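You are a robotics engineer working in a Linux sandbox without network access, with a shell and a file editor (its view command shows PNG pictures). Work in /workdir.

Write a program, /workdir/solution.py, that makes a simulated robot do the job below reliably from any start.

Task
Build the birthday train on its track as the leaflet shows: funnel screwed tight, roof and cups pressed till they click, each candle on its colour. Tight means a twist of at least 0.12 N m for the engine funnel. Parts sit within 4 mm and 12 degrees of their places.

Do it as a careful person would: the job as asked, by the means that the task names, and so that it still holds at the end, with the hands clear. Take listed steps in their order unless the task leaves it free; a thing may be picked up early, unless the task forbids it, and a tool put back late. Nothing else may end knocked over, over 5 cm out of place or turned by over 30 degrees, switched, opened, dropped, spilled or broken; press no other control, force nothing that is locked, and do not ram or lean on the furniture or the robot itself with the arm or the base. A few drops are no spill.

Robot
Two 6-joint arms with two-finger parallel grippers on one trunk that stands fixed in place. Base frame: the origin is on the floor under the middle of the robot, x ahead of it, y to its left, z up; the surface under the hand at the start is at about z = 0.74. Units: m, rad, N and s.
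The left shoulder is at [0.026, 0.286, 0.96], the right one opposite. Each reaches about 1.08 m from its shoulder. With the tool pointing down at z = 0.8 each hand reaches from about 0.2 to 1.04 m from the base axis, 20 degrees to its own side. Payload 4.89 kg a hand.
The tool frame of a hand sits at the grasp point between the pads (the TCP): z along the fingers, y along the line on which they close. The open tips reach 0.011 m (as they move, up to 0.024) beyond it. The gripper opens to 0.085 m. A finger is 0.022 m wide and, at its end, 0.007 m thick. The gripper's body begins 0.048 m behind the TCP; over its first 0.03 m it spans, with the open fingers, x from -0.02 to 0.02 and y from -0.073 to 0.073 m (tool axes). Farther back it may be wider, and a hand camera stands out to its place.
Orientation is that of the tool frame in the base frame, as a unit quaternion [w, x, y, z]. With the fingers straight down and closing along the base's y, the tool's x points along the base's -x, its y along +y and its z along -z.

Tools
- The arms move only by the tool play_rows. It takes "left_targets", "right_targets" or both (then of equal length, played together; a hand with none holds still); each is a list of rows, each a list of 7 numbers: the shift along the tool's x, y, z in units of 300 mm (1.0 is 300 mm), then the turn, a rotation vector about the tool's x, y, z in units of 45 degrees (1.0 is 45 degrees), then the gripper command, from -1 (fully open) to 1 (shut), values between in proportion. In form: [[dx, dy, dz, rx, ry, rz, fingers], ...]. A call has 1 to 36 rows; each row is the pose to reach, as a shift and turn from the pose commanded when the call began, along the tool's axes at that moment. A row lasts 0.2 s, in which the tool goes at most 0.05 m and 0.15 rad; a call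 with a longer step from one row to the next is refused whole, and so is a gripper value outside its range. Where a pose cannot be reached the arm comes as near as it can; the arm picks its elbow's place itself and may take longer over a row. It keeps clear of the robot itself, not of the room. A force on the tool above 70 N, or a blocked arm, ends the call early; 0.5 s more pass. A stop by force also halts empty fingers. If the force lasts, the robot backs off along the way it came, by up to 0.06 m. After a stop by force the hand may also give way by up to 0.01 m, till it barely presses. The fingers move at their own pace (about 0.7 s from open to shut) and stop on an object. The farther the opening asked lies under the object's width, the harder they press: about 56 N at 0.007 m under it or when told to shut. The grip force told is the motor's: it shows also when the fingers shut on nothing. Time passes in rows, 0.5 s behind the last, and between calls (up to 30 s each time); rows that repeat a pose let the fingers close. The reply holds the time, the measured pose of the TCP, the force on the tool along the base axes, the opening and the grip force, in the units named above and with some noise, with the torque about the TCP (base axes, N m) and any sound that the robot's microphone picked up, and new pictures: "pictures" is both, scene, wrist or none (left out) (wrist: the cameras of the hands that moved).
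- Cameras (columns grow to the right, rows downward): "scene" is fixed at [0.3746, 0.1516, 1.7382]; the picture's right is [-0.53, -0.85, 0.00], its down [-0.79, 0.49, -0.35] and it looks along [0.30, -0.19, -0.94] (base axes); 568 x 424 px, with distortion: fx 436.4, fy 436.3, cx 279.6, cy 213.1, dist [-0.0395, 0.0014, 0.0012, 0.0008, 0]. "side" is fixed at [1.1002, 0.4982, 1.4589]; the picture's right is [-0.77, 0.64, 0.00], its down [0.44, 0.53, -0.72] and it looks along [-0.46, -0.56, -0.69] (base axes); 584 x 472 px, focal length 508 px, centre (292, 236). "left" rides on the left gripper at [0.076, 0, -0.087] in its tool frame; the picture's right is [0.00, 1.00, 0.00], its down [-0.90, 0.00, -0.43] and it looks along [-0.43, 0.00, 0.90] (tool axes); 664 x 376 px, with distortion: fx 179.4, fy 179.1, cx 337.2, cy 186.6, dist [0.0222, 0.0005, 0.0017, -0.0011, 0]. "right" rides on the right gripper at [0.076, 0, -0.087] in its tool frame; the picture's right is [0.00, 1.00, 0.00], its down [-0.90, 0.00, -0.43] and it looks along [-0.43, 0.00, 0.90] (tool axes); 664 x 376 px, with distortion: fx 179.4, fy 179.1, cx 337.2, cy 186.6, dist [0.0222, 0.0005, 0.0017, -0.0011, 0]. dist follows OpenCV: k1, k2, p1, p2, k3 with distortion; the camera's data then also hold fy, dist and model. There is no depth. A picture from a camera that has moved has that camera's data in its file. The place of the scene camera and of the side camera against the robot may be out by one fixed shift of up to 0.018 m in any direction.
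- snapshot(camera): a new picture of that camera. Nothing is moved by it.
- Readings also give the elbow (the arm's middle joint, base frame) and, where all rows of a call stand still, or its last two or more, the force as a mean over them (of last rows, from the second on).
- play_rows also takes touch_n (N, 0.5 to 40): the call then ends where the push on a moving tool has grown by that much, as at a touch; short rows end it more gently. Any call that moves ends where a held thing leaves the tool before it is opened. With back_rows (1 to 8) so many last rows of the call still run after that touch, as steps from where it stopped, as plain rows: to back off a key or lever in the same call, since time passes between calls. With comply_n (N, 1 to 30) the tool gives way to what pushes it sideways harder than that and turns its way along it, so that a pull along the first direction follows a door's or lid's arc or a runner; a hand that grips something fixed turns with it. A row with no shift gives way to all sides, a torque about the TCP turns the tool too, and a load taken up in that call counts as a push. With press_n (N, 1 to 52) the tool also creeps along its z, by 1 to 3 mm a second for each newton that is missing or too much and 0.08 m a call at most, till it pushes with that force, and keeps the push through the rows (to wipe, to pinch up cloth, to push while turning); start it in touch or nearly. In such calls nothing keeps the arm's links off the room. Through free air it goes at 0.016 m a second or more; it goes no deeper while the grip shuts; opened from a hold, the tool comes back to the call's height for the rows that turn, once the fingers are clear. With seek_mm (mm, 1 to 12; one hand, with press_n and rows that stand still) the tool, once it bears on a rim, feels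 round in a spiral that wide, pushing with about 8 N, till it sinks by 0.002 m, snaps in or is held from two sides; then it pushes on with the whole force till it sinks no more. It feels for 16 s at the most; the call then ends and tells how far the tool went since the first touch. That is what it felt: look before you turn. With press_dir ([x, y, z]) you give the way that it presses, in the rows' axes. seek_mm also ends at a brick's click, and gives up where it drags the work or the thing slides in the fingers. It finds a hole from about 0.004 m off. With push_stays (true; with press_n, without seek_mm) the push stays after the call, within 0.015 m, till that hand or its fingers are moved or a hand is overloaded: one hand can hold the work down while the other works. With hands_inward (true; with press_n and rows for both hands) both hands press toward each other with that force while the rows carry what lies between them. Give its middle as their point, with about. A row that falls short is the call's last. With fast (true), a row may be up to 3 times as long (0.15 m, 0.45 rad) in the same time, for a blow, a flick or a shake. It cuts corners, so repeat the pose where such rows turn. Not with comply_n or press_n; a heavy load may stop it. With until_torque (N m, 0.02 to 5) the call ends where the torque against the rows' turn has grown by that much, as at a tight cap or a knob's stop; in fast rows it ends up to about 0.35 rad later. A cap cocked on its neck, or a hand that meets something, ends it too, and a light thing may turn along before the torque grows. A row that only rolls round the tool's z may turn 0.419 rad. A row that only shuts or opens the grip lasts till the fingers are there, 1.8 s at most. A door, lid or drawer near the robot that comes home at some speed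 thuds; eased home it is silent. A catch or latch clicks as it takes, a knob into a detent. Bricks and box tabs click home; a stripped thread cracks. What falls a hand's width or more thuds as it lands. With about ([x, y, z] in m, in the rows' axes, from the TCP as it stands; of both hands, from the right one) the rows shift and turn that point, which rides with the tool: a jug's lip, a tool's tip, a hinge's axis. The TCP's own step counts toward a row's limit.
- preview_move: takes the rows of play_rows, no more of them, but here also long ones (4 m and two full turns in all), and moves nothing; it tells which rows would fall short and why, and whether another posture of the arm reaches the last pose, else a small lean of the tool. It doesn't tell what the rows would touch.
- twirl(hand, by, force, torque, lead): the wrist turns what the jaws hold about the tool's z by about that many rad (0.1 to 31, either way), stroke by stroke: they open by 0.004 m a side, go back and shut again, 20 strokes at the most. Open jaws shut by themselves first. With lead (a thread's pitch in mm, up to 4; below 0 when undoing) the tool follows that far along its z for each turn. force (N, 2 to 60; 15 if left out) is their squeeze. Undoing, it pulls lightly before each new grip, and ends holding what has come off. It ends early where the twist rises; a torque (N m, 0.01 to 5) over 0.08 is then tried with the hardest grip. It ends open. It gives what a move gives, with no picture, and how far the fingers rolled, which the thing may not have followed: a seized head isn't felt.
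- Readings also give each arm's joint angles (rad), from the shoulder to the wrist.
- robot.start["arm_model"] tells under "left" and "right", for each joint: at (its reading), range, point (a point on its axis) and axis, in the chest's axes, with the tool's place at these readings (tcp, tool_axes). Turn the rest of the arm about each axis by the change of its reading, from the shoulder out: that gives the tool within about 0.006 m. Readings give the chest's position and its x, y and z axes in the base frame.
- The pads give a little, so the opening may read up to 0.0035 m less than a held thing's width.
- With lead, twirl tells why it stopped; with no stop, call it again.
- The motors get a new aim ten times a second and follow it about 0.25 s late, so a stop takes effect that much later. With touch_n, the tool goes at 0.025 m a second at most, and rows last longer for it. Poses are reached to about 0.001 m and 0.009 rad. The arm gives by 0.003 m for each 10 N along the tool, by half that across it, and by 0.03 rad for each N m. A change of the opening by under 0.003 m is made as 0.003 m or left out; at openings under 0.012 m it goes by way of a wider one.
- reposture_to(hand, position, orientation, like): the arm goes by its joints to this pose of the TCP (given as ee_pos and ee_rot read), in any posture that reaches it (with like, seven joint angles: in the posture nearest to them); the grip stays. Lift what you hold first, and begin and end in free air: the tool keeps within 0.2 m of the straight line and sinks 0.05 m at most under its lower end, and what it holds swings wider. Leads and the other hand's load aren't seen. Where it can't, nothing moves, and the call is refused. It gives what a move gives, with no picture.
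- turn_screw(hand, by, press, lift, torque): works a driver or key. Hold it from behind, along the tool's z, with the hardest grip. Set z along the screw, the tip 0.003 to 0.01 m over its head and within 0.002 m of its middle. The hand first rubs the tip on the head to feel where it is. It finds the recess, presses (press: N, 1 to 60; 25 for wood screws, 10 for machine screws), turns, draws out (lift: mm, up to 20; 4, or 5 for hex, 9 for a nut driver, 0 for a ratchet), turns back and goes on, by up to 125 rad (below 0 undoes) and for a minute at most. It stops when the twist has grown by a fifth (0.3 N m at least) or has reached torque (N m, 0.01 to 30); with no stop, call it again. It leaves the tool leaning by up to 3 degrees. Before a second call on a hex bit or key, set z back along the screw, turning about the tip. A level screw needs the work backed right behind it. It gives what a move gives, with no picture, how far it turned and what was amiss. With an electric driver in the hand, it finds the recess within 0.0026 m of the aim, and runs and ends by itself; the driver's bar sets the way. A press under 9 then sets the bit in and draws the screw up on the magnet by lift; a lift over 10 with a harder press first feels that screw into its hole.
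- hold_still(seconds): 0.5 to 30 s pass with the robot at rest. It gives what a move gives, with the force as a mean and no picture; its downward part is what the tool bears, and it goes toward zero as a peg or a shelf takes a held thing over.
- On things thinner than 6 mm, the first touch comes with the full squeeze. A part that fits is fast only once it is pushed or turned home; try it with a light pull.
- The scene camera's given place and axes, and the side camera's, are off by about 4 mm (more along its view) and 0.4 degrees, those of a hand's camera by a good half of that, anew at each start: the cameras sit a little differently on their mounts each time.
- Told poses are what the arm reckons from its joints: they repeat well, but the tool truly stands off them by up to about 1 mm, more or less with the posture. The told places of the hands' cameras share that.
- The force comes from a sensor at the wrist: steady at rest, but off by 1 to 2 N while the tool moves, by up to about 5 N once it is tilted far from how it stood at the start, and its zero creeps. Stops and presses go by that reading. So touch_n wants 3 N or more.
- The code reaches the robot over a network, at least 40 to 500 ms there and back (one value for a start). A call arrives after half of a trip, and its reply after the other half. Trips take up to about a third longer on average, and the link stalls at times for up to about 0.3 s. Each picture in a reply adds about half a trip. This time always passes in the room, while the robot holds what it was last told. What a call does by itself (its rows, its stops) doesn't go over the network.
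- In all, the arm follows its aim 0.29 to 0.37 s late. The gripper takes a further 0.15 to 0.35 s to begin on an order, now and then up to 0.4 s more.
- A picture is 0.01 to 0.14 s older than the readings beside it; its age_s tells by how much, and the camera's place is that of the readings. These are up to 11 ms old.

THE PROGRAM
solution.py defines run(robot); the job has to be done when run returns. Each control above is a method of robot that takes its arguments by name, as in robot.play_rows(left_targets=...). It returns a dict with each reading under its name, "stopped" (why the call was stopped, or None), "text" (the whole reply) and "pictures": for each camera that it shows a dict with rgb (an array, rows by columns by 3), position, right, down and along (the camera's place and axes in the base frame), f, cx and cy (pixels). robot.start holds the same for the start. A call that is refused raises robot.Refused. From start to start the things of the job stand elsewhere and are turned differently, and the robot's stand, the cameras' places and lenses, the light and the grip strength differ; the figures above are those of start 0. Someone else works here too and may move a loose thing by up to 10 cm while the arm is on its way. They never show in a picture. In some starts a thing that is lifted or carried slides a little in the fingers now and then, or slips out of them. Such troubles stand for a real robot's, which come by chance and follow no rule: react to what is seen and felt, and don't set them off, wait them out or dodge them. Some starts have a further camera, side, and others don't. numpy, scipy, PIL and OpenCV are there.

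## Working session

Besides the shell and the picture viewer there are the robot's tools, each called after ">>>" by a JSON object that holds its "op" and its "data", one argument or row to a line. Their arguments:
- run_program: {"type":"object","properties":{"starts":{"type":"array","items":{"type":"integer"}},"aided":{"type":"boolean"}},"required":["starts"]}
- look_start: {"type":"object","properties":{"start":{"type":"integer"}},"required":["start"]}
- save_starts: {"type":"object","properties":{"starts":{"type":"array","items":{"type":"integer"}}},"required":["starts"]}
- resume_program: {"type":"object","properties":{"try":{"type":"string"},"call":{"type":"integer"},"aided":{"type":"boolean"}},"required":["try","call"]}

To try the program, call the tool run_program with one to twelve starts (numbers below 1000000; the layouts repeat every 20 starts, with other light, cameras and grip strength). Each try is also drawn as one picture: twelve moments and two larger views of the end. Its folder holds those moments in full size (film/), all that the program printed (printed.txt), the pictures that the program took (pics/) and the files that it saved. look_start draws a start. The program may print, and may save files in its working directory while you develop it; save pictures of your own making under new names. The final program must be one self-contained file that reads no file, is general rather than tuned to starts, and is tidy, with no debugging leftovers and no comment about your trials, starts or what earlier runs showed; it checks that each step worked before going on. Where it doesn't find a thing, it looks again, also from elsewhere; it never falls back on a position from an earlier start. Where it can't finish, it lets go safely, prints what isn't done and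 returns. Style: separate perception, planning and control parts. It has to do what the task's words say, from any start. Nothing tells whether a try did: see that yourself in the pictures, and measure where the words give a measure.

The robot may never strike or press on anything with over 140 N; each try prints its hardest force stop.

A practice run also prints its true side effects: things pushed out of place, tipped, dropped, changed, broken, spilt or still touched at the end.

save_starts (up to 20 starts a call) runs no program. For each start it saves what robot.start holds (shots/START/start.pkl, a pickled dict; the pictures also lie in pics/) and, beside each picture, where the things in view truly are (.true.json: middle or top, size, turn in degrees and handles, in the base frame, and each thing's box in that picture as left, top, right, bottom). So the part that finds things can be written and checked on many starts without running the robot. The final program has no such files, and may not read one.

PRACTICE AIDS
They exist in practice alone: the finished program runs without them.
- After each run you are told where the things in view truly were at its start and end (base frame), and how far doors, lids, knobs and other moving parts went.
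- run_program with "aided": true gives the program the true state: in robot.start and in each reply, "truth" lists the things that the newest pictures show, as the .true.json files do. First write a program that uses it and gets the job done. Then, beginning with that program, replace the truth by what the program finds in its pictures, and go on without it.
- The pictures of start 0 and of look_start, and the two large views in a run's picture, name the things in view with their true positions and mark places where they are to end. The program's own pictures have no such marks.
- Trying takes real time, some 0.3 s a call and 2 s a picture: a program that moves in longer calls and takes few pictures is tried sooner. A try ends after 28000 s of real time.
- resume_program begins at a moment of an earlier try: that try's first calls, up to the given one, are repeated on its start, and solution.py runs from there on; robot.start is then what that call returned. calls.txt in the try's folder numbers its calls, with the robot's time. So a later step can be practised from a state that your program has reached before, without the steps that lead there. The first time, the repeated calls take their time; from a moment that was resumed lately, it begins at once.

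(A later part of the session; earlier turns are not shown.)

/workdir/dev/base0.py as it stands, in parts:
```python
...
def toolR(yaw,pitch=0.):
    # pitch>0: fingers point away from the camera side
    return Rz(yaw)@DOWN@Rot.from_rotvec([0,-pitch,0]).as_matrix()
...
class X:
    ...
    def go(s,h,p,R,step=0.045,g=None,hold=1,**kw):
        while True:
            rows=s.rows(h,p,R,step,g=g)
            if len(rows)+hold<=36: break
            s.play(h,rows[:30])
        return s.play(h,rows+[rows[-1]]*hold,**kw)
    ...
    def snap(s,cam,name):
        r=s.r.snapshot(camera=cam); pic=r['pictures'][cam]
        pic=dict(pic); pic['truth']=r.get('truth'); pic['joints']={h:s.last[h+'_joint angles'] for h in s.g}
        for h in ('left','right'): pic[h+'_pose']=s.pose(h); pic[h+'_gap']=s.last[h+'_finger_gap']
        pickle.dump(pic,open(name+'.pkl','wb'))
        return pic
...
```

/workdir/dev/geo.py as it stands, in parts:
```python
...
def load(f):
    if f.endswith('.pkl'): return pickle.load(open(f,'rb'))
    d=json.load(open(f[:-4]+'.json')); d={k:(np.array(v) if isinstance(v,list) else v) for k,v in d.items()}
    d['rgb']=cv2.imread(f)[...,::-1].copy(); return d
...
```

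```bash
cd /workdir; cat dev/lib.py dev/bundle.py dev/base0.py dev/truth.py dev/show.py; cat dev/e4.py
```

```text
import sys; sys.path.insert(0,'/workdir/dev')
for f in ['src/a_geometry.py','src/b0_gripper.py','dev/pshapes.py','src/c_vision.py']:
    exec(compile(open('/workdir/'+f).read(),f,'exec'))
from geo import load,tile,ortho
def camT(p):
    R=np.column_stack([p['right'],p['down'],p['along']]); u,_,vt=np.linalg.svd(R); return pose(p['position'],u@vt)
def draw(view,items,s=4,pad=14,raw=None,name=''):
    # items: (solid,T,edges,found,weight)
    px=np.vstack([view.project(apply(T,e.points)) for _,T,e,_,_ in items])
    lo=np.maximum(px.min(0)-pad,0).astype(int); hi=np.minimum(px.max(0)+pad,view.size).astype(int)
    im=np.clip(view.rgb[lo[1]:hi[1],lo[0]:hi[0],::-1]*150,0,255).astype(np.uint8)
    im=cv2.resize(im,None,fx=s,fy=s,interpolation=cv2.INTER_CUBIC)
    f=lambda u:tuple(((u-lo+.5)*s-.5).round().astype(int))
    for _,T,e,fo,w in items:
        for i,u in enumerate(view.project(apply(T,e.points))):
            if fo is not None and w[i]>.15: cv2.line(im,f(u),f(fo[i]),(0,255,255),1)
            cv2.circle(im,f(u),1,(0,255,0) if fo is None or w[i]>.15 else (0,0,255),-1)
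    cv2.putText(im,name,(2,12),0,0.45,(0,0,255),1)
    return im
exec(open('/workdir/dev/lib.py').read())
import scipy.sparse as sp, scipy.sparse.linalg as spl, pickle, glob
def delta(T,d,c=None):
    c=T[:3,3] if c is None else c
    R=turn(d[3:]); return pose(c+R@(T[:3,3]-c)+d[:3],R@T[:3,:3])
class Bundle:
    def __init__(s): s.views=[]; s.obj={}; s.he={}; s.free={}; s.PAR0=copy.deepcopy(PAR)
    def add_view(s,f,hand,camkey,objs,kin=(0.3*MM,0.03*DEG)):
        p=load(f); t,R=p[hand+'_pose']; tool=pose(t,R); C=camT(p)
        v=View(p,C); v.C0=C; v.tool=tool; v.key=camkey; v.objs=objs; v.name=f.split('/')[-1][:-4]; v.kin=np.zeros(6); v.ks=np.repeat(kin,3)
        v.blockers=[(finger_shapes(round(p[h+'_gap']*1000),4 if h==hand else 3),pose(*p[h+'_pose'])) for h in('left','right')]
        s.he.setdefault(camkey,np.zeros(6)); s.views.append(v); return v
    def add_obj(s,name,kind,T,sig,arg=()):
        s.obj[name]=dict(kind=kind,T0=T,d=np.zeros(6),sig=np.array(sig),arg=arg)
    def cam(s,v,he=None,kin=None):
        he=s.he[v.key] if he is None else he; kin=v.kin if kin is None else kin
        R=v.tool[:3,:3]; return delta(v.C0,np.r_[R@he[:3],R@he[3:]]+kin)
    def T(s,n,d=None): o=s.obj[n]; return delta(o['T0'],o['d'] if d is None else d)
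    def solid(s,n,par=None): o=s.obj[n]; return globals()[o['kind']](par or PAR[o['kind']],*o['arg'])
    def step(s,span,dims=True,dsig=2.0,cut=None):
        idx={}; n=0; pri=[]; cur=[]
        def reg(k,sig,val):
            nonlocal n; idx[k]=np.arange(n,n+len(sig)); n+=len(sig); pri.extend(sig); cur.extend(val)
        for k in s.he: reg(('he',k),[3*MM]*3+[.5*DEG]*3,s.he[k])
        for i,v in enumerate(s.views): reg(('v',i),v.ks,v.kin)
        for k,o in s.obj.items(): reg(('o',k),o['sig'],o['d'])
        kinds={o['kind'] for o in s.obj.values()}
        names={k:[a for a in PAR[k] if dims and a not in s.free.get(k,())] for k in kinds}
        for k in kinds: reg(('p',k),[dsig]*len(names[k]),[PAR[k][a]-s.PAR0[k][a] for a in names[k]])
        S={k:s.solid(k) for k in s.obj}; dS={}
        for k,o in s.obj.items():
            if o['kind'] not in dS: dS[o['kind']]=[s.solid(k,dict(PAR[o['kind']],**{a:PAR[o['kind']][a]+.05})) for a in names[o['kind']]]
        H=np.zeros((n,n)); g=np.zeros(n); s.items={}; allr=[]
        for i,v in enumerate(s.views):
            v.camera=s.cam(v)
            for k in v.objs:
                T=s.T(k); e=visible_edges(v,S[k],T,[(S[j],s.T(j)) for j in v.objs if j!=k],most=250)
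                if len(e.index)<8: continue
                fo,w=find_edges(v,e,T,span); X=apply(T,e.points); u=v.project(X)
                nrm=lambda q:((q-u)*e.across).sum(1)
                r=nrm(fo); c=cut or span/4; w=w/(1+(r/c)**2)**2; s.items.setdefault(i,[]).append((S[k],T,e,fo,w)); allr.append(r[w>.1])
                cols=[];ii=[]; C=v.camera; h=1e-5
                for a in range(6):
                    d=np.zeros(6); d[a]=h
                    v.camera=s.cam(v,he=s.he[v.key]+d); cols.append(nrm(v.project(X))/h); ii.append(idx['he',v.key][a])
                    v.camera=s.cam(v,kin=v.kin+d); cols.append(nrm(v.project(X))/h); ii.append(idx['v',i][a])
                    v.camera=C; cols.append(nrm(v.project(apply(s.T(k,s.obj[k]['d']+d),e.points)))/h); ii.append(idx['o',k][a])
                kind=s.obj[k]['kind']
                for a,Sd in enumerate(dS[kind]):
                    P=Sd.starts[e.index]+e.share[:,None]*(Sd.ends-Sd.starts)[e.index]
                    cols.append(nrm(v.project(apply(T,P)))/.05); ii.append(idx['p',kind][a])
                J=np.array(cols).T; W=w/0.6**2
                H[np.ix_(ii,ii)]+=J.T@(J*W[:,None]); g[ii]+=J.T@(W*r)
        pri=np.array(pri); H[np.diag_indices(n)]+=1/pri**2; g-=np.array(cur)/pri**2
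        D=1/np.sqrt(np.diag(H)); Hi=np.linalg.inv(H*D*D[:,None])*D*D[:,None]; x=Hi@g; sd=np.sqrt(np.diag(Hi))
        for k in s.he: s.he[k]=s.he[k]+x[idx['he',k]]
        for i,v in enumerate(s.views): v.kin=v.kin+x[idx['v',i]]
        for k,o in s.obj.items(): o['d']=o['d']+x[idx['o',k]]
        s.sd={}
        for k in kinds:
            for a,j in zip(names[k],idx['p',k]): PAR[k][a]+=x[j]; s.sd[k,a]=sd[j]
        r=np.concatenate(allr); print('span',span,'n',len(r),'rms',r.std().round(3),'mad',np.median(abs(r)).round(3),flush=True)
    def report(s):
        for k,d in s.he.items(): print(k,(d[:3]/MM).round(2),(d[3:]/DEG).round(3))
        for k in s.obj: T=s.T(k); print(k,T[:3,3].round(4),(heading(T)/DEG).round(1))
        for k in sorted({o['kind'] for o in s.obj.values()}): print(k,' '.join(f"{a}={v:.2f}"+(f"~{s.sd[k,a]:.1f}" if s.sd.get((k,a),0)>.15 else '') for a,v in PAR[k].items()))
    def show(s,names,out,cols=4,sc=3):
        cv2.imwrite(out,tile([draw(v,s.items[i],s=sc,name=v.name) for i,v in enumerate(s.views) if v.name in names and i in s.items],cols))
import copy
import numpy as np, pickle, time
from scipy.spatial.transform import Rotation as Rot

def quat_R(q): return Rot.from_quat([q[1],q[2],q[3],q[0]]).as_matrix()
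def Rz(a): return Rot.from_rotvec([0,0,a]).as_matrix()
DOWN=np.diag([-1.,1.,-1.])
def toolR(yaw,pitch=0.):
    # pitch>0: fingers point away from the camera side
    return Rz(yaw)@DOWN@Rot.from_rotvec([0,-pitch,0]).as_matrix()
CAM=np.array([0.076,0,-0.087])
class X:
    def __init__(s,robot):
        s.r=robot; s.last=robot.start; s.g={'left':-1,'right':-1}; s.n=0
        for h in s.g:
            gap=s.last[h+'_finger_gap']
            s.g[h]=1 if s.last[h+'_grasp_force']>5 else max(-1,1-2*gap/0.085)
    def pose(s,h): return np.array(s.last[h+'_ee_pos']),quat_R(s.last[h+'_ee_rot'])
    def rows(s,h,p,R,step=0.045,astep=0.14,g=None):
        p0,R0=s.pose(h)
        d=R0.T@(np.array(p)-p0); rv=Rot.from_matrix(R0.T@R).as_rotvec()
        n=int(max(1,np.ceil(np.linalg.norm(d)/step),np.ceil(np.linalg.norm(rv)/astep)))
        g=s.g[h] if g is None else g; s.g[h]=g
        return [list(d*k/n/0.3)+list(rv*k/n/(np.pi/4))+[g] for k in range(1,n+1)]
    def play(s,h,rows,**kw):
        s.last=s.r.play_rows(**{h+'_targets':[[float(x) for x in r] for r in rows]},**kw)
        if s.last['stopped']: print('STOP',s.last['stopped'])
        return s.last
    def go(s,h,p,R,step=0.045,g=None,hold=1,**kw):
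        while True:
            rows=s.rows(h,p,R,step,g=g)
            if len(rows)+hold<=36: break
            s.play(h,rows[:30])
        return s.play(h,rows+[rows[-1]]*hold,**kw)
    def grip(s,h,gap):
        s.g[h]=1-2*gap/0.085
        return s.play(h,[[0]*6+[s.g[h]]]*2)
    def snap(s,cam,name):
        r=s.r.snapshot(camera=cam); pic=r['pictures'][cam]
        pic=dict(pic); pic['truth']=r.get('truth'); pic['joints']={h:s.last[h+'_joint angles'] for h in s.g}
        for h in ('left','right'): pic[h+'_pose']=s.pose(h); pic[h+'_gap']=s.last[h+'_finger_gap']
        pickle.dump(pic,open(name+'.pkl','wb'))
        return pic
    def look(s,h,target,yaw,pitch,dist,name,ang=0.0):
        R=toolR(yaw,pitch)
        a=np.radians(25.5)+ang
        d=R@np.array([-np.sin(a),0,np.cos(a)])
        p=np.array(target)-d*dist-R@CAM
        print(name,p.round(3))
        s.go(h,p,R)
        return s.snap(h,name)
import json,glob
def truth(s):
    out={}
    for f in sorted(glob.glob(f'/workdir/shots/{s}/pics/*.true.json')):
        for t in json.load(open(f))['things']:
            out[(t['name'],tuple(t['centre']))]=t
    return list(out.values())
if __name__=='__main__':
    import collections
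    by=collections.defaultdict(list)
    for s in range(20):
        for t in truth(s): by[t['name']].append((s,t))
    for n,l in by.items():
        print(n,len(l),set(tuple(t['size']) for s,t in l),set(tuple(t['foot_top_z']) for s,t in l), set(k for s,t in l for k in t))
        print('   ',' '.join(f"{s}:({t['centre'][0]:.2f},{t['centre'][1]:.2f},{t['yaw']:.0f})" for s,t in l))
import sys,pickle,cv2,numpy as np
# show.py out scale crop(x0,y0,x1,y1 or -) cols files...
out=sys.argv[1]; s=float(sys.argv[2]); crop=sys.argv[3]; cols=int(sys.argv[4])
ims=[]
for f in sys.argv[5:]:
    im=pickle.load(open(f,'rb'))['rgb'][...,::-1] if f.endswith('pkl') else cv2.imread(f)
    if crop!='-':
        x0,y0,x1,y1=map(int,crop.split(',')); im=im[y0:y1,x0:x1]
    im=cv2.resize(np.ascontiguousarray(im),None,fx=s,fy=s,interpolation=cv2.INTER_CUBIC)
    cv2.putText(im,f.split('/')[-1][:-4],(3,14),0,0.5,(0,0,255),1)
    ims.append(im)
while len(ims)%cols: ims.append(np.zeros_like(ims[0]))
cv2.imwrite(out,np.vstack([np.hstack(ims[i:i+cols]) for i in range(0,len(ims),cols)]))
def run(robot):
    x=X(robot); r=np.radians
    def park(h):
        q,R=x.pose(h); x.go(h,[q[0],q[1],max(q[2],1.0)],R)
        x.go(h,[0.45,0.5 if h=='left' else -0.5,1.1],toolR(0))
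    def tour(h,items):
        seq=[(-120,0),(-75,35),(-30,0),(15,35),(60,0),(105,35),(150,0)]
        for nm,p,zmin in items:
            for k,(yaw,pit) in enumerate(seq):
                R=toolR(r(yaw),r(pit)); a=r(10)
                d=R@np.array([-np.sin(a),0,np.cos(a)])
                dist=(zmin+(R@CAM)[2]-p[2])/-d[2]
                q=np.array(p)-d*dist-R@CAM
                if k==0:
                    q0,R0=x.pose(h); x.go(h,[q0[0],q0[1],0.9],R0); x.go(h,[q[0],q[1],0.9],R)
                x.go(h,q,R,hold=2); x.snap(h,f'{h}_{nm}_{k}')
            seq=seq[::-1]
    park('right')
    x.go('left',[0.6,0.2,1.0],toolR(r(-60)))
    tour('left',[('roof',[.409,.283,.75],.80),('wagon',[.439,.125,.755],.80),('funnel',[.408,-.046,.755],.80),('cup',[.424,-.177,.75],.795),('cab',[.647,.138,.76],.81),('chassis',[.582,.35,.77],.835),
        ('boiler',[.81,.443,.76],.84),('figs',[.785,.31,.79],.865),('buffer',[.735,.165,.765],.83),('slot',[.76,0.05,.77],.83)])
    q,R=x.pose('left'); x.go('left',[0.6,0.2,1.0],toolR(0)); park('left')
    x.go('right',[0.6,-0.3,1.0],toolR(r(-60)))
    tour('right',[('crack',[.59,-.38,.77],.845),('slot',[.76,-0.16,.77],.83),('wagon',[.638,-.181,.755],.80)])
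    q,R=x.pose('right'); x.go('right',[0.6,-0.3,1.0],toolR(0)); park('right')
    # gripper outline
    for k,(roll,gap) in enumerate([(0,0.085),(0,0.03),(-90,0.03),(-90,0.085)]):
        Rh=toolR(r(-40),r(90))@Rz(r(roll)); P=np.array([0.55,0,0.95])
        x.go('left',P+Rh[:,2]*0.06,Rh); x.grip('left',gap)
        Rv=toolR(r(50)); pv=P+[0,0,0.24]-Rv@CAM
        x.go('right',pv,Rv); x.snap('right',f'grip_{k}')
```

```bash
cd /workdir; cat dev/geo.py; ls shots/0/pics view pics | head -80; ls runs/005_start1 | head -30; python -c "
import pickle
d=pickle.load(open('shots/0/start.pkl','rb'))
for k,v in d.items():
    if k=='pictures': print({c:list(p.keys()) for c,p in v.items()})
    else: print(k, v)
"
```

```text
import numpy as np,cv2,pickle,json
def load(f):
    if f.endswith('.pkl'): return pickle.load(open(f,'rb'))
    d=json.load(open(f[:-4]+'.json')); d={k:(np.array(v) if isinstance(v,list) else v) for k,v in d.items()}
    d['rgb']=cv2.imread(f)[...,::-1].copy(); return d
def KD(p): return np.array([[p['f'],0,p['cx']],[0,p.get('fy',p['f']),p['cy']],[0,0,1.]]),np.array(p.get('dist',np.zeros(5)),float)
def ray(p,uv):
    K,D=KD(p); n=cv2.undistortPoints(np.array(uv,float).reshape(-1,1,2),K,D).reshape(2)
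    d=n[0]*p['right']+n[1]*p['down']+p['along']; return p['position'],d/np.linalg.norm(d)
def plane(p,uv,z):
    o,d=ray(p,uv); return o+d*(z-o[2])/d[2]
def tri(obs):
    A=np.zeros((3,3));b=np.zeros(3)
    for p,uv in obs:
        o,d=ray(p,uv);M=np.eye(3)-np.outer(d,d);A+=M;b+=M@o
    return np.linalg.solve(A,b)
def proj(p,P):
    P=np.asarray(P,float); Q=P.reshape(-1,3)-p['position']
    c=np.stack([Q@p['right'],Q@p['down'],Q@p['along']],-1); K,D=KD(p)
    return cv2.projectPoints(c,np.zeros(3),np.zeros(3),K,D)[0].reshape(P.shape[:-1]+(2,))
def ortho(p,o,u,v,ur,vr,s=6,gain=1.5,name='',tick=10):
    A,B=np.meshgrid(np.arange(ur[0],ur[1],1/s),np.arange(vr[1],vr[0],-1/s))
    uv=proj(p,np.array(o)+A[...,None]*np.array(u)/1000+B[...,None]*np.array(v)/1000).astype(np.float32)
    im=cv2.remap(p['rgb'][...,::-1].copy(),uv[...,0],uv[...,1],cv2.INTER_CUBIC)
    im=np.clip(255*(im/255*gain)**0.8,0,255).astype(np.uint8); g=im.copy()
    for a in range(int(np.ceil(ur[0]/tick)*tick),ur[1],tick):
        x=int((a-ur[0])*s); cv2.line(g,(x,0),(x,9999),(255,255,0),1); cv2.putText(im,str(a),(x+1,12),0,0.4,(0,0,255),1)
    for b in range(int(np.ceil(vr[0]/tick)*tick),vr[1],tick):
        y=int((vr[1]-b)*s); cv2.line(g,(0,y),(9999,y),(255,255,0),1); cv2.putText(im,str(b),(0,y-2),0,0.4,(0,0,255),1)
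    im=cv2.addWeighted(im,.75,g,.25,0); cv2.putText(im,name,(30,30),0,0.5,(0,0,255),1); return im
def tile(ims,cols):
    h=max(i.shape[0] for i in ims); w=max(i.shape[1] for i in ims)
    ims=[np.pad(i,((0,h-i.shape[0]),(0,w-i.shape[1]),(0,0))) for i in ims]
    while len(ims)%cols: ims.append(np.zeros_like(ims[0]))
    return np.vstack([np.hstack(ims[i:i+cols]) for i in range(0,len(ims),cols)])
pics:

shots/0/pics:
000_left.json
000_left.png
000_left.true.json
000_right.json
000_right.png
000_right.true.json
000_scene.json
000_scene.png
000_scene.true.json
000_side.json
000_side.png
000_side.true.json

view:
a.png
b.png
c.png
scene0.png
scene1.png
scene2.png
scene3.png
side0.png
side1.png
side2.png
side3.png
calls.txt
film
film.png
grip_0.pkl
grip_1.pkl
grip_2.pkl
grip_3.pkl
left_boiler_0.pkl
left_boiler_1.pkl
left_boiler_2.pkl
left_boiler_3.pkl
left_boiler_4.pkl
left_boiler_5.pkl
left_boiler_6.pkl
left_buffer_0.pkl
left_buffer_1.pkl
left_buffer_2.pkl
left_buffer_3.pkl
left_buffer_4.pkl
left_buffer_5.pkl
left_buffer_6.pkl
left_cab_0.pkl
left_cab_1.pkl
left_cab_2.pkl
left_cab_3.pkl
left_cab_4.pkl
left_cab_5.pkl
left_cab_6.pkl
left_chassis_0.pkl
left_chassis_1.pkl
stopped None
text t: 0.0
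left_ee_pos: [0.5365, 0.1624, 1.0708]
left_ee_rot: [0.0, -0.001, 1.0, 0.0]
left_force: [0.0, 0.0, 0.0]
left_wrist_torque: [0.0, 0.0, 0.0]
left_finger_gap: 0.0851
left_grasp_force: 0.0
left_joint angles: [0.246, 0.093, 0.0, 1.658, 1.752, 1.571, 0.246]
left_elbow: [0.0959, 0.404, 1.3828]
right_ee_pos: [0.6634, -0.3174, 1.074]
right_ee_rot: [0.0, -0.001, 1.0, 0.0]
right_force: [0.0, 0.0, 0.0]
right_wrist_torque: [0.0, 0.0, 0.0]
right_finger_gap: 0.0851
right_grasp_force: 0.1
right_joint angles: [-0.052, 0.26, 0.0, 1.45, 1.71, 1.571, -0.054]
right_elbow: [0.1691, -0.4189, 1.371]
chest position: [0.0002, 0.0001, 0.9599]
chest axes: [[1.0, 0.0004, 0.0], [-0.0004, 1.0, 0.0], [0.0, 0.0, 1.0]]
t 0.0
left_ee_pos [0.5365, 0.1624, 1.0708]
left_ee_rot [0.0, -0.001, 1.0, 0.0]
left_force [0.0, 0.0, 0.0]
left_wrist_torque [0.0, 0.0, 0.0]
left_finger_gap 0.0851
left_grasp_force 0.0
left_joint angles [0.246, 0.093, 0.0, 1.658, 1.752, 1.571, 0.246]
left_elbow [0.0959, 0.404, 1.3828]
right_ee_pos [0.6634, -0.3174, 1.074]
right_ee_rot [0.0, -0.001, 1.0, 0.0]
right_force [0.0, 0.0, 0.0]
right_wrist_torque [0.0, 0.0, 0.0]
right_finger_gap 0.0851
right_grasp_force 0.1
right_joint angles [-0.052, 0.26, 0.0, 1.45, 1.71, 1.571, -0.054]
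right_elbow [0.1691, -0.4189, 1.371]
chest position [0.0002, 0.0001, 0.9599]
chest axes [[1.0, 0.0004, 0.0], [-0.0004, 1.0, 0.0], [0.0, 0.0, 1.0]]
{'scene': ['position', 'right', 'down', 'along', 'f', 'cx', 'cy', 'fy', 'dist', 'model', 'age_s', 'rgb'], 'right': ['position', 'right', 'down', 'along', 'f', 'cx', 'cy', 'fy', 'dist', 'model', 'age_s', 'rgb'], 'left': ['position', 'right', 'down', 'along', 'f', 'cx', 'cy', 'fy', 'dist', 'model', 'age_s', 'rgb'], 'side': ['position', 'right', 'down', 'along', 'f', 'cx', 'cy', 'age_s', 'rgb']}
arm_model {'left': {'at': [0.24592, 0.09268, 0.0, 1.65894, 1.75214, 1.57045, 0.24662], 'range': [[-2.96706, 2.96706], [-1.65806, 1.95477], [0.0, 0.0], [0.03491, 2.86234], [-1.15192, 4.76475], [-2.96706, 2.96706], [-3.05433, 3.05433]], 'point': [[0.06, 0.42, 0.0], [0.0264, 0.2862, 0.0], [0.0264, 0.2862, 0.0], [0.0965, 0.4036, 0.4232], [0.4705, 0.3097, 0.3527], [0.4395, 0.1866, 0.3527], [0.5366, 0.1622, 0.2528]], 'axis': [[0.0, 0.0, -1.0], [0.2435, 0.9699, 0.0], [0.0, 0.0, 0.0], [0.2435, 0.9699, 0.0], [-0.2435, -0.9699, 0.0], [0.9699, -0.2435, 0.0005], [-0.0005, 0.0004, 1.0]], 'slides': [False, False, False, False, False, False, False], 'tcp': [0.5366, 0.1621, 0.1107], 'tool_axes': [[-1.0, -0.0006, -0.0005], [-0.0006, 1.0, -0.0004], [0.0005, -0.0004, -1.0]]}, 'right': {'at': [-0.05271, 0.25953, 0.0, 1.45089, 1.71007, 1.57097, -0.05341], 'range': [[-2.96706, 2.96706], [-1.65806, 1.95477], [0.0, 0.0], [0.03491, 2.86234], [-1.15192, 4.76475], [-2.96706, 2.96706], [-3.05433, 3.05433]], 'point': [[0.06, -0.42, 0.0], [0.0673, -0.2822, 0.0], [0.0673, -0.2822, 0.0], [0.1693, -0.4188, 0.4108], [0.5569, -0.4392, 0.3562], [0.5636, -0.3124, 0.3562], [0.6634, -0.3177, 0.2561]], 'axis': [[0.0, 0.0, 1.0], [0.0527, 0.9986, 0.0], [0.0, 0.0, 0.0], [0.0527, 0.9986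, 0.0], [-0.0527, -0.9986, 0.0], [-0.9986, 0.0527, 0.0004], [-0.0004, -0.0002, -1.0]], 'slides': [False, False, False, False, False, False, False], 'tcp': [0.6634, -0.3177, 0.1141], 'tool_axes': [[-1.0, -0.0007, 0.0004], [-0.0007, 1.0, -0.0002], [-0.0004, -0.0002, -1.0]]}}
```

View /workdir/start0/pics/000_scene.png

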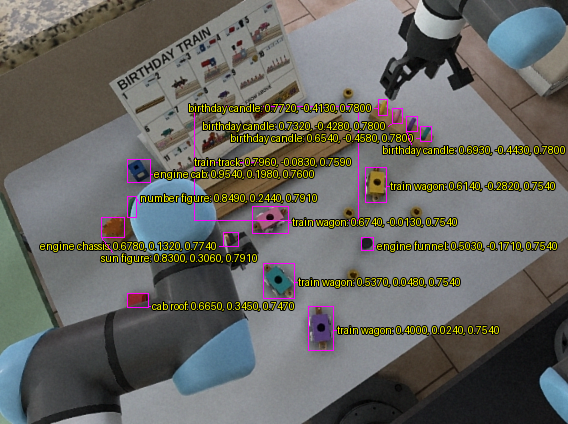

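View /workdir/start0/pics/000_left.png

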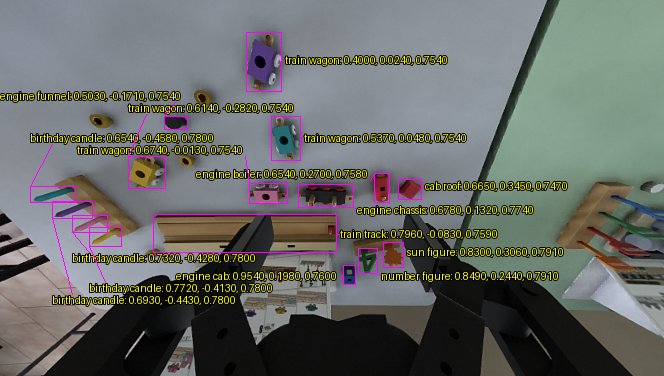

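```bash
cd /workdir; python - <<'E'
import pickle
d=pickle.load(open('dev/fit2.pkl','rb'))
P=d[0] if isinstance(d,(tuple,list)) else d
print(type(d))
for k,v in P.items():
    try: print(k,' '.join(f'{a}={x:.2f}' for a,x in v.items()))
    except Exception as e: print(k,type(v))
E
cat dev/fit3.py; ls runs/002_start0 runs/003_start0 | head -70
```

```text
<class 'tuple'>
wagon wr=10.49 wi=18.92 wo=23.52 wz=10.54 hub=2.92 eye=12.02 tw=7.42 pin=11.96 e0=15.27 e1=20.72 er=3.92 pl=18.88 pw=6.71 p0=8.03 p1=13.51 pr=2.95 pt=26.85 hl=28.02 hw=16.97 b0=8.13 sr=9.18 ax=15.97
chassis wr=10.07 wi=18.89 wo=23.28 wz=10.42 hub=3.25 eye=12.46 tw=7.43 pin=12.48 e0=15.46 e1=20.82 er=3.94 pl=19.05 pw=7.03 p0=8.89 p1=13.60 pr=2.96 pt=26.97 hl=49.53 hw=16.69 b0=9.02 b1=21.63 ax=33.86 fh=5.10 ft=51.63 fx=-22.02 sr=2.96 st=61.43 rh=5.07 rt=61.34 rx=31.96 gr=2.99
boiler h=30.39 r=16.44 x0=-27.66 x1=34.69 hh=5.30 dr=5.43 dt=37.79 dx=23.95 fr=7.80 ft=2.11
cab h=16.86 t=40.21 hh=5.36 ww=8.09 w0=18.44 w1=34.79
roof h=20.99 e=8.06 tx=13.51 ty=13.46 t=15.01
funnel r0=8.83 z0=12.43 r1=12.68 z1=21.54 t=29.27
cup r0=8.75 z0=10.84 r1=13.29 t=18.65 hr=6.53
candle r=5.87 z0=63.65 z1=70.01
sun t=3.78 cz=66.27 ro=25.59 ri=18.78 sw=9.83
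four t=3.71 sw=9.65 f=29.95 a=-0.91 l=-28.85 r=18.59 b0=44.56 b1=54.02 il=-18.11 it=79.82 tl=-3.97
track x0=-13.94 x1=461.67 g0=17.14 g1=24.57 y0=-37.45 y1=69.77 yb=39.77 gz=13.91 z=13.93 t=25.03 bx0=-11.57 bx1=6.51 bw=9.75 bt=25.03 pt=38.08 s0=111.86 s1=300.48 sl=10.28 sy=54.86 sw=4.31
crack l=84.55 w=21.90 t=23.00 hr=6.85 s=42.00
frack l=64.75 w=17.88 t=23.24 s0=-32.00 s1=36.00
exec(open('/workdir/dev/bundle.py').read())
par,he,Ts=pickle.load(open('dev/fit2.pkl','rb'))
for k in par:
    if k!='leaflet': PAR[k].update(par[k])
B=Bundle(); flat=[5*MM,5*MM,1e-6,1e-6,1e-6,5*DEG]
P=lambda x,y,a,z=0:pose((x,y,.74+z),turn_z(a*DEG))
B.add_obj('leaflet','leaflet',P(.881,.143,-83.5),[.01,.01,1e-6,1e-6,1e-6,.1])
B.add_obj('wagon','wagon',P(.674,-.013,-90),flat,('pink',));B.add_obj('roof','roof',P(.665,.345,149),flat)
for k in range(3):
    B.add_view(f'runs/002_start0/pink{k}.pkl','left','L0',['wagon']);B.add_view(f'runs/002_start0/roof{k}.pkl','left','L0',['roof'])
for f in ['002_start0/leaf0']+[f'003_start0/leaf{k}' for k in('00','01','02','10','20','21','22')]: B.add_view(f'runs/{f}.pkl','left','L0',['leaflet'])
B.free=dict(wagon=list(PAR['wagon']),roof=list(PAR['roof']))
for sp_,d in [(14,1),(14,1),(10,1),(8,1),(6,1),(5,1),(4,1),(3,1)]: B.step(sp_,d,dsig=6)
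B.report()
B.show(['leaf0','leaf00','leaf02','leaf20','leaf21','leaf22'],'view/b.png',3,1)
T=B.T('leaflet'); R=T[:3,:3]@turn([-PAR['leaflet']['lean']*DEG,0,0])
p=load('runs/002_start0/leaf0.pkl'); 
ims=[]
for f,ur,vr in [('003_start0/leaf00',(-10,230),(170,320)),('003_start0/leaf01',(100,340),(170,320)),('003_start0/leaf21',(80,320),(-10,110)),('003_start0/leaf22',(200,440),(-10,110))]:
    p=load(f'runs/{f}.pkl'); v=[v for v in B.views if v.name==f[-6:]][0]; p['position']=v.camera[:3,3]; p['right'],p['down'],p['along']=v.camera[:3,:3].T
    ims.append(ortho(p,T[:3,3],R[:,0],R[:,2],ur,vr,3,tick=20,gain=1.3))
cv2.imwrite('view/a.png',tile(ims,2))
runs/002_start0:
boiler0.pkl
boiler1.pkl
boiler2.pkl
calls.txt
chassis0.pkl
chassis1.pkl
chassis2.pkl
film
film.png
leaf0.pkl
pics
pink0.pkl
pink1.pkl
pink2.pkl
printed.txt
roof0.pkl
roof1.pkl
roof2.pkl
solution.py
teal0.pkl
teal1.pkl
teal2.pkl

runs/003_start0:
boiler0.pkl
boiler1.pkl
calls.txt
candle0.pkl
chassis0.pkl
chassis1.pkl
cup0.pkl
cupt0.pkl
cupt1.pkl
film
film.png
funnel0.pkl
funnelt0.pkl
funnelt1.pkl
leaf00.pkl
leaf01.pkl
leaf02.pkl
leaf10.pkl
leaf11.pkl
leaf12.pkl
leaf20.pkl
leaf21.pkl
leaf22.pkl
pics
printed.txt
solution.py
stop0.pkl
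teal0.pkl
teal1.pkl
```

```bash
cd /workdir; cat > dev/e5.py <<'E'
def run(robot):
    x=X(robot); r=np.radians
    x.go('right',[0.42,-0.52,1.07],toolR(0))
    for k,(p,pit) in enumerate([((0.5,0.22,1.05),0),((0.82,0.3,1.05),0),((0.72,-0.05,1.05),20)]):
        x.go('left',p,toolR(0,r(pit))); x.snap('left',f'sv{k}')
    x.go('left',[0.42,0.52,1.07],toolR(0))
    for k,(p,pit) in enumerate([((0.5,-0.27,1.05),0),((0.82,-0.35,1.05),0)]):
        x.go('right',p,toolR(0,r(pit))); x.snap('right',f'sv{k+3}')
    x.go('right',[0.42,-0.52,1.07],toolR(0))
    x.snap('scene','sv5')
E
cat dev/base0.py dev/e5.py > solution.py
```

```text
(no output)
```

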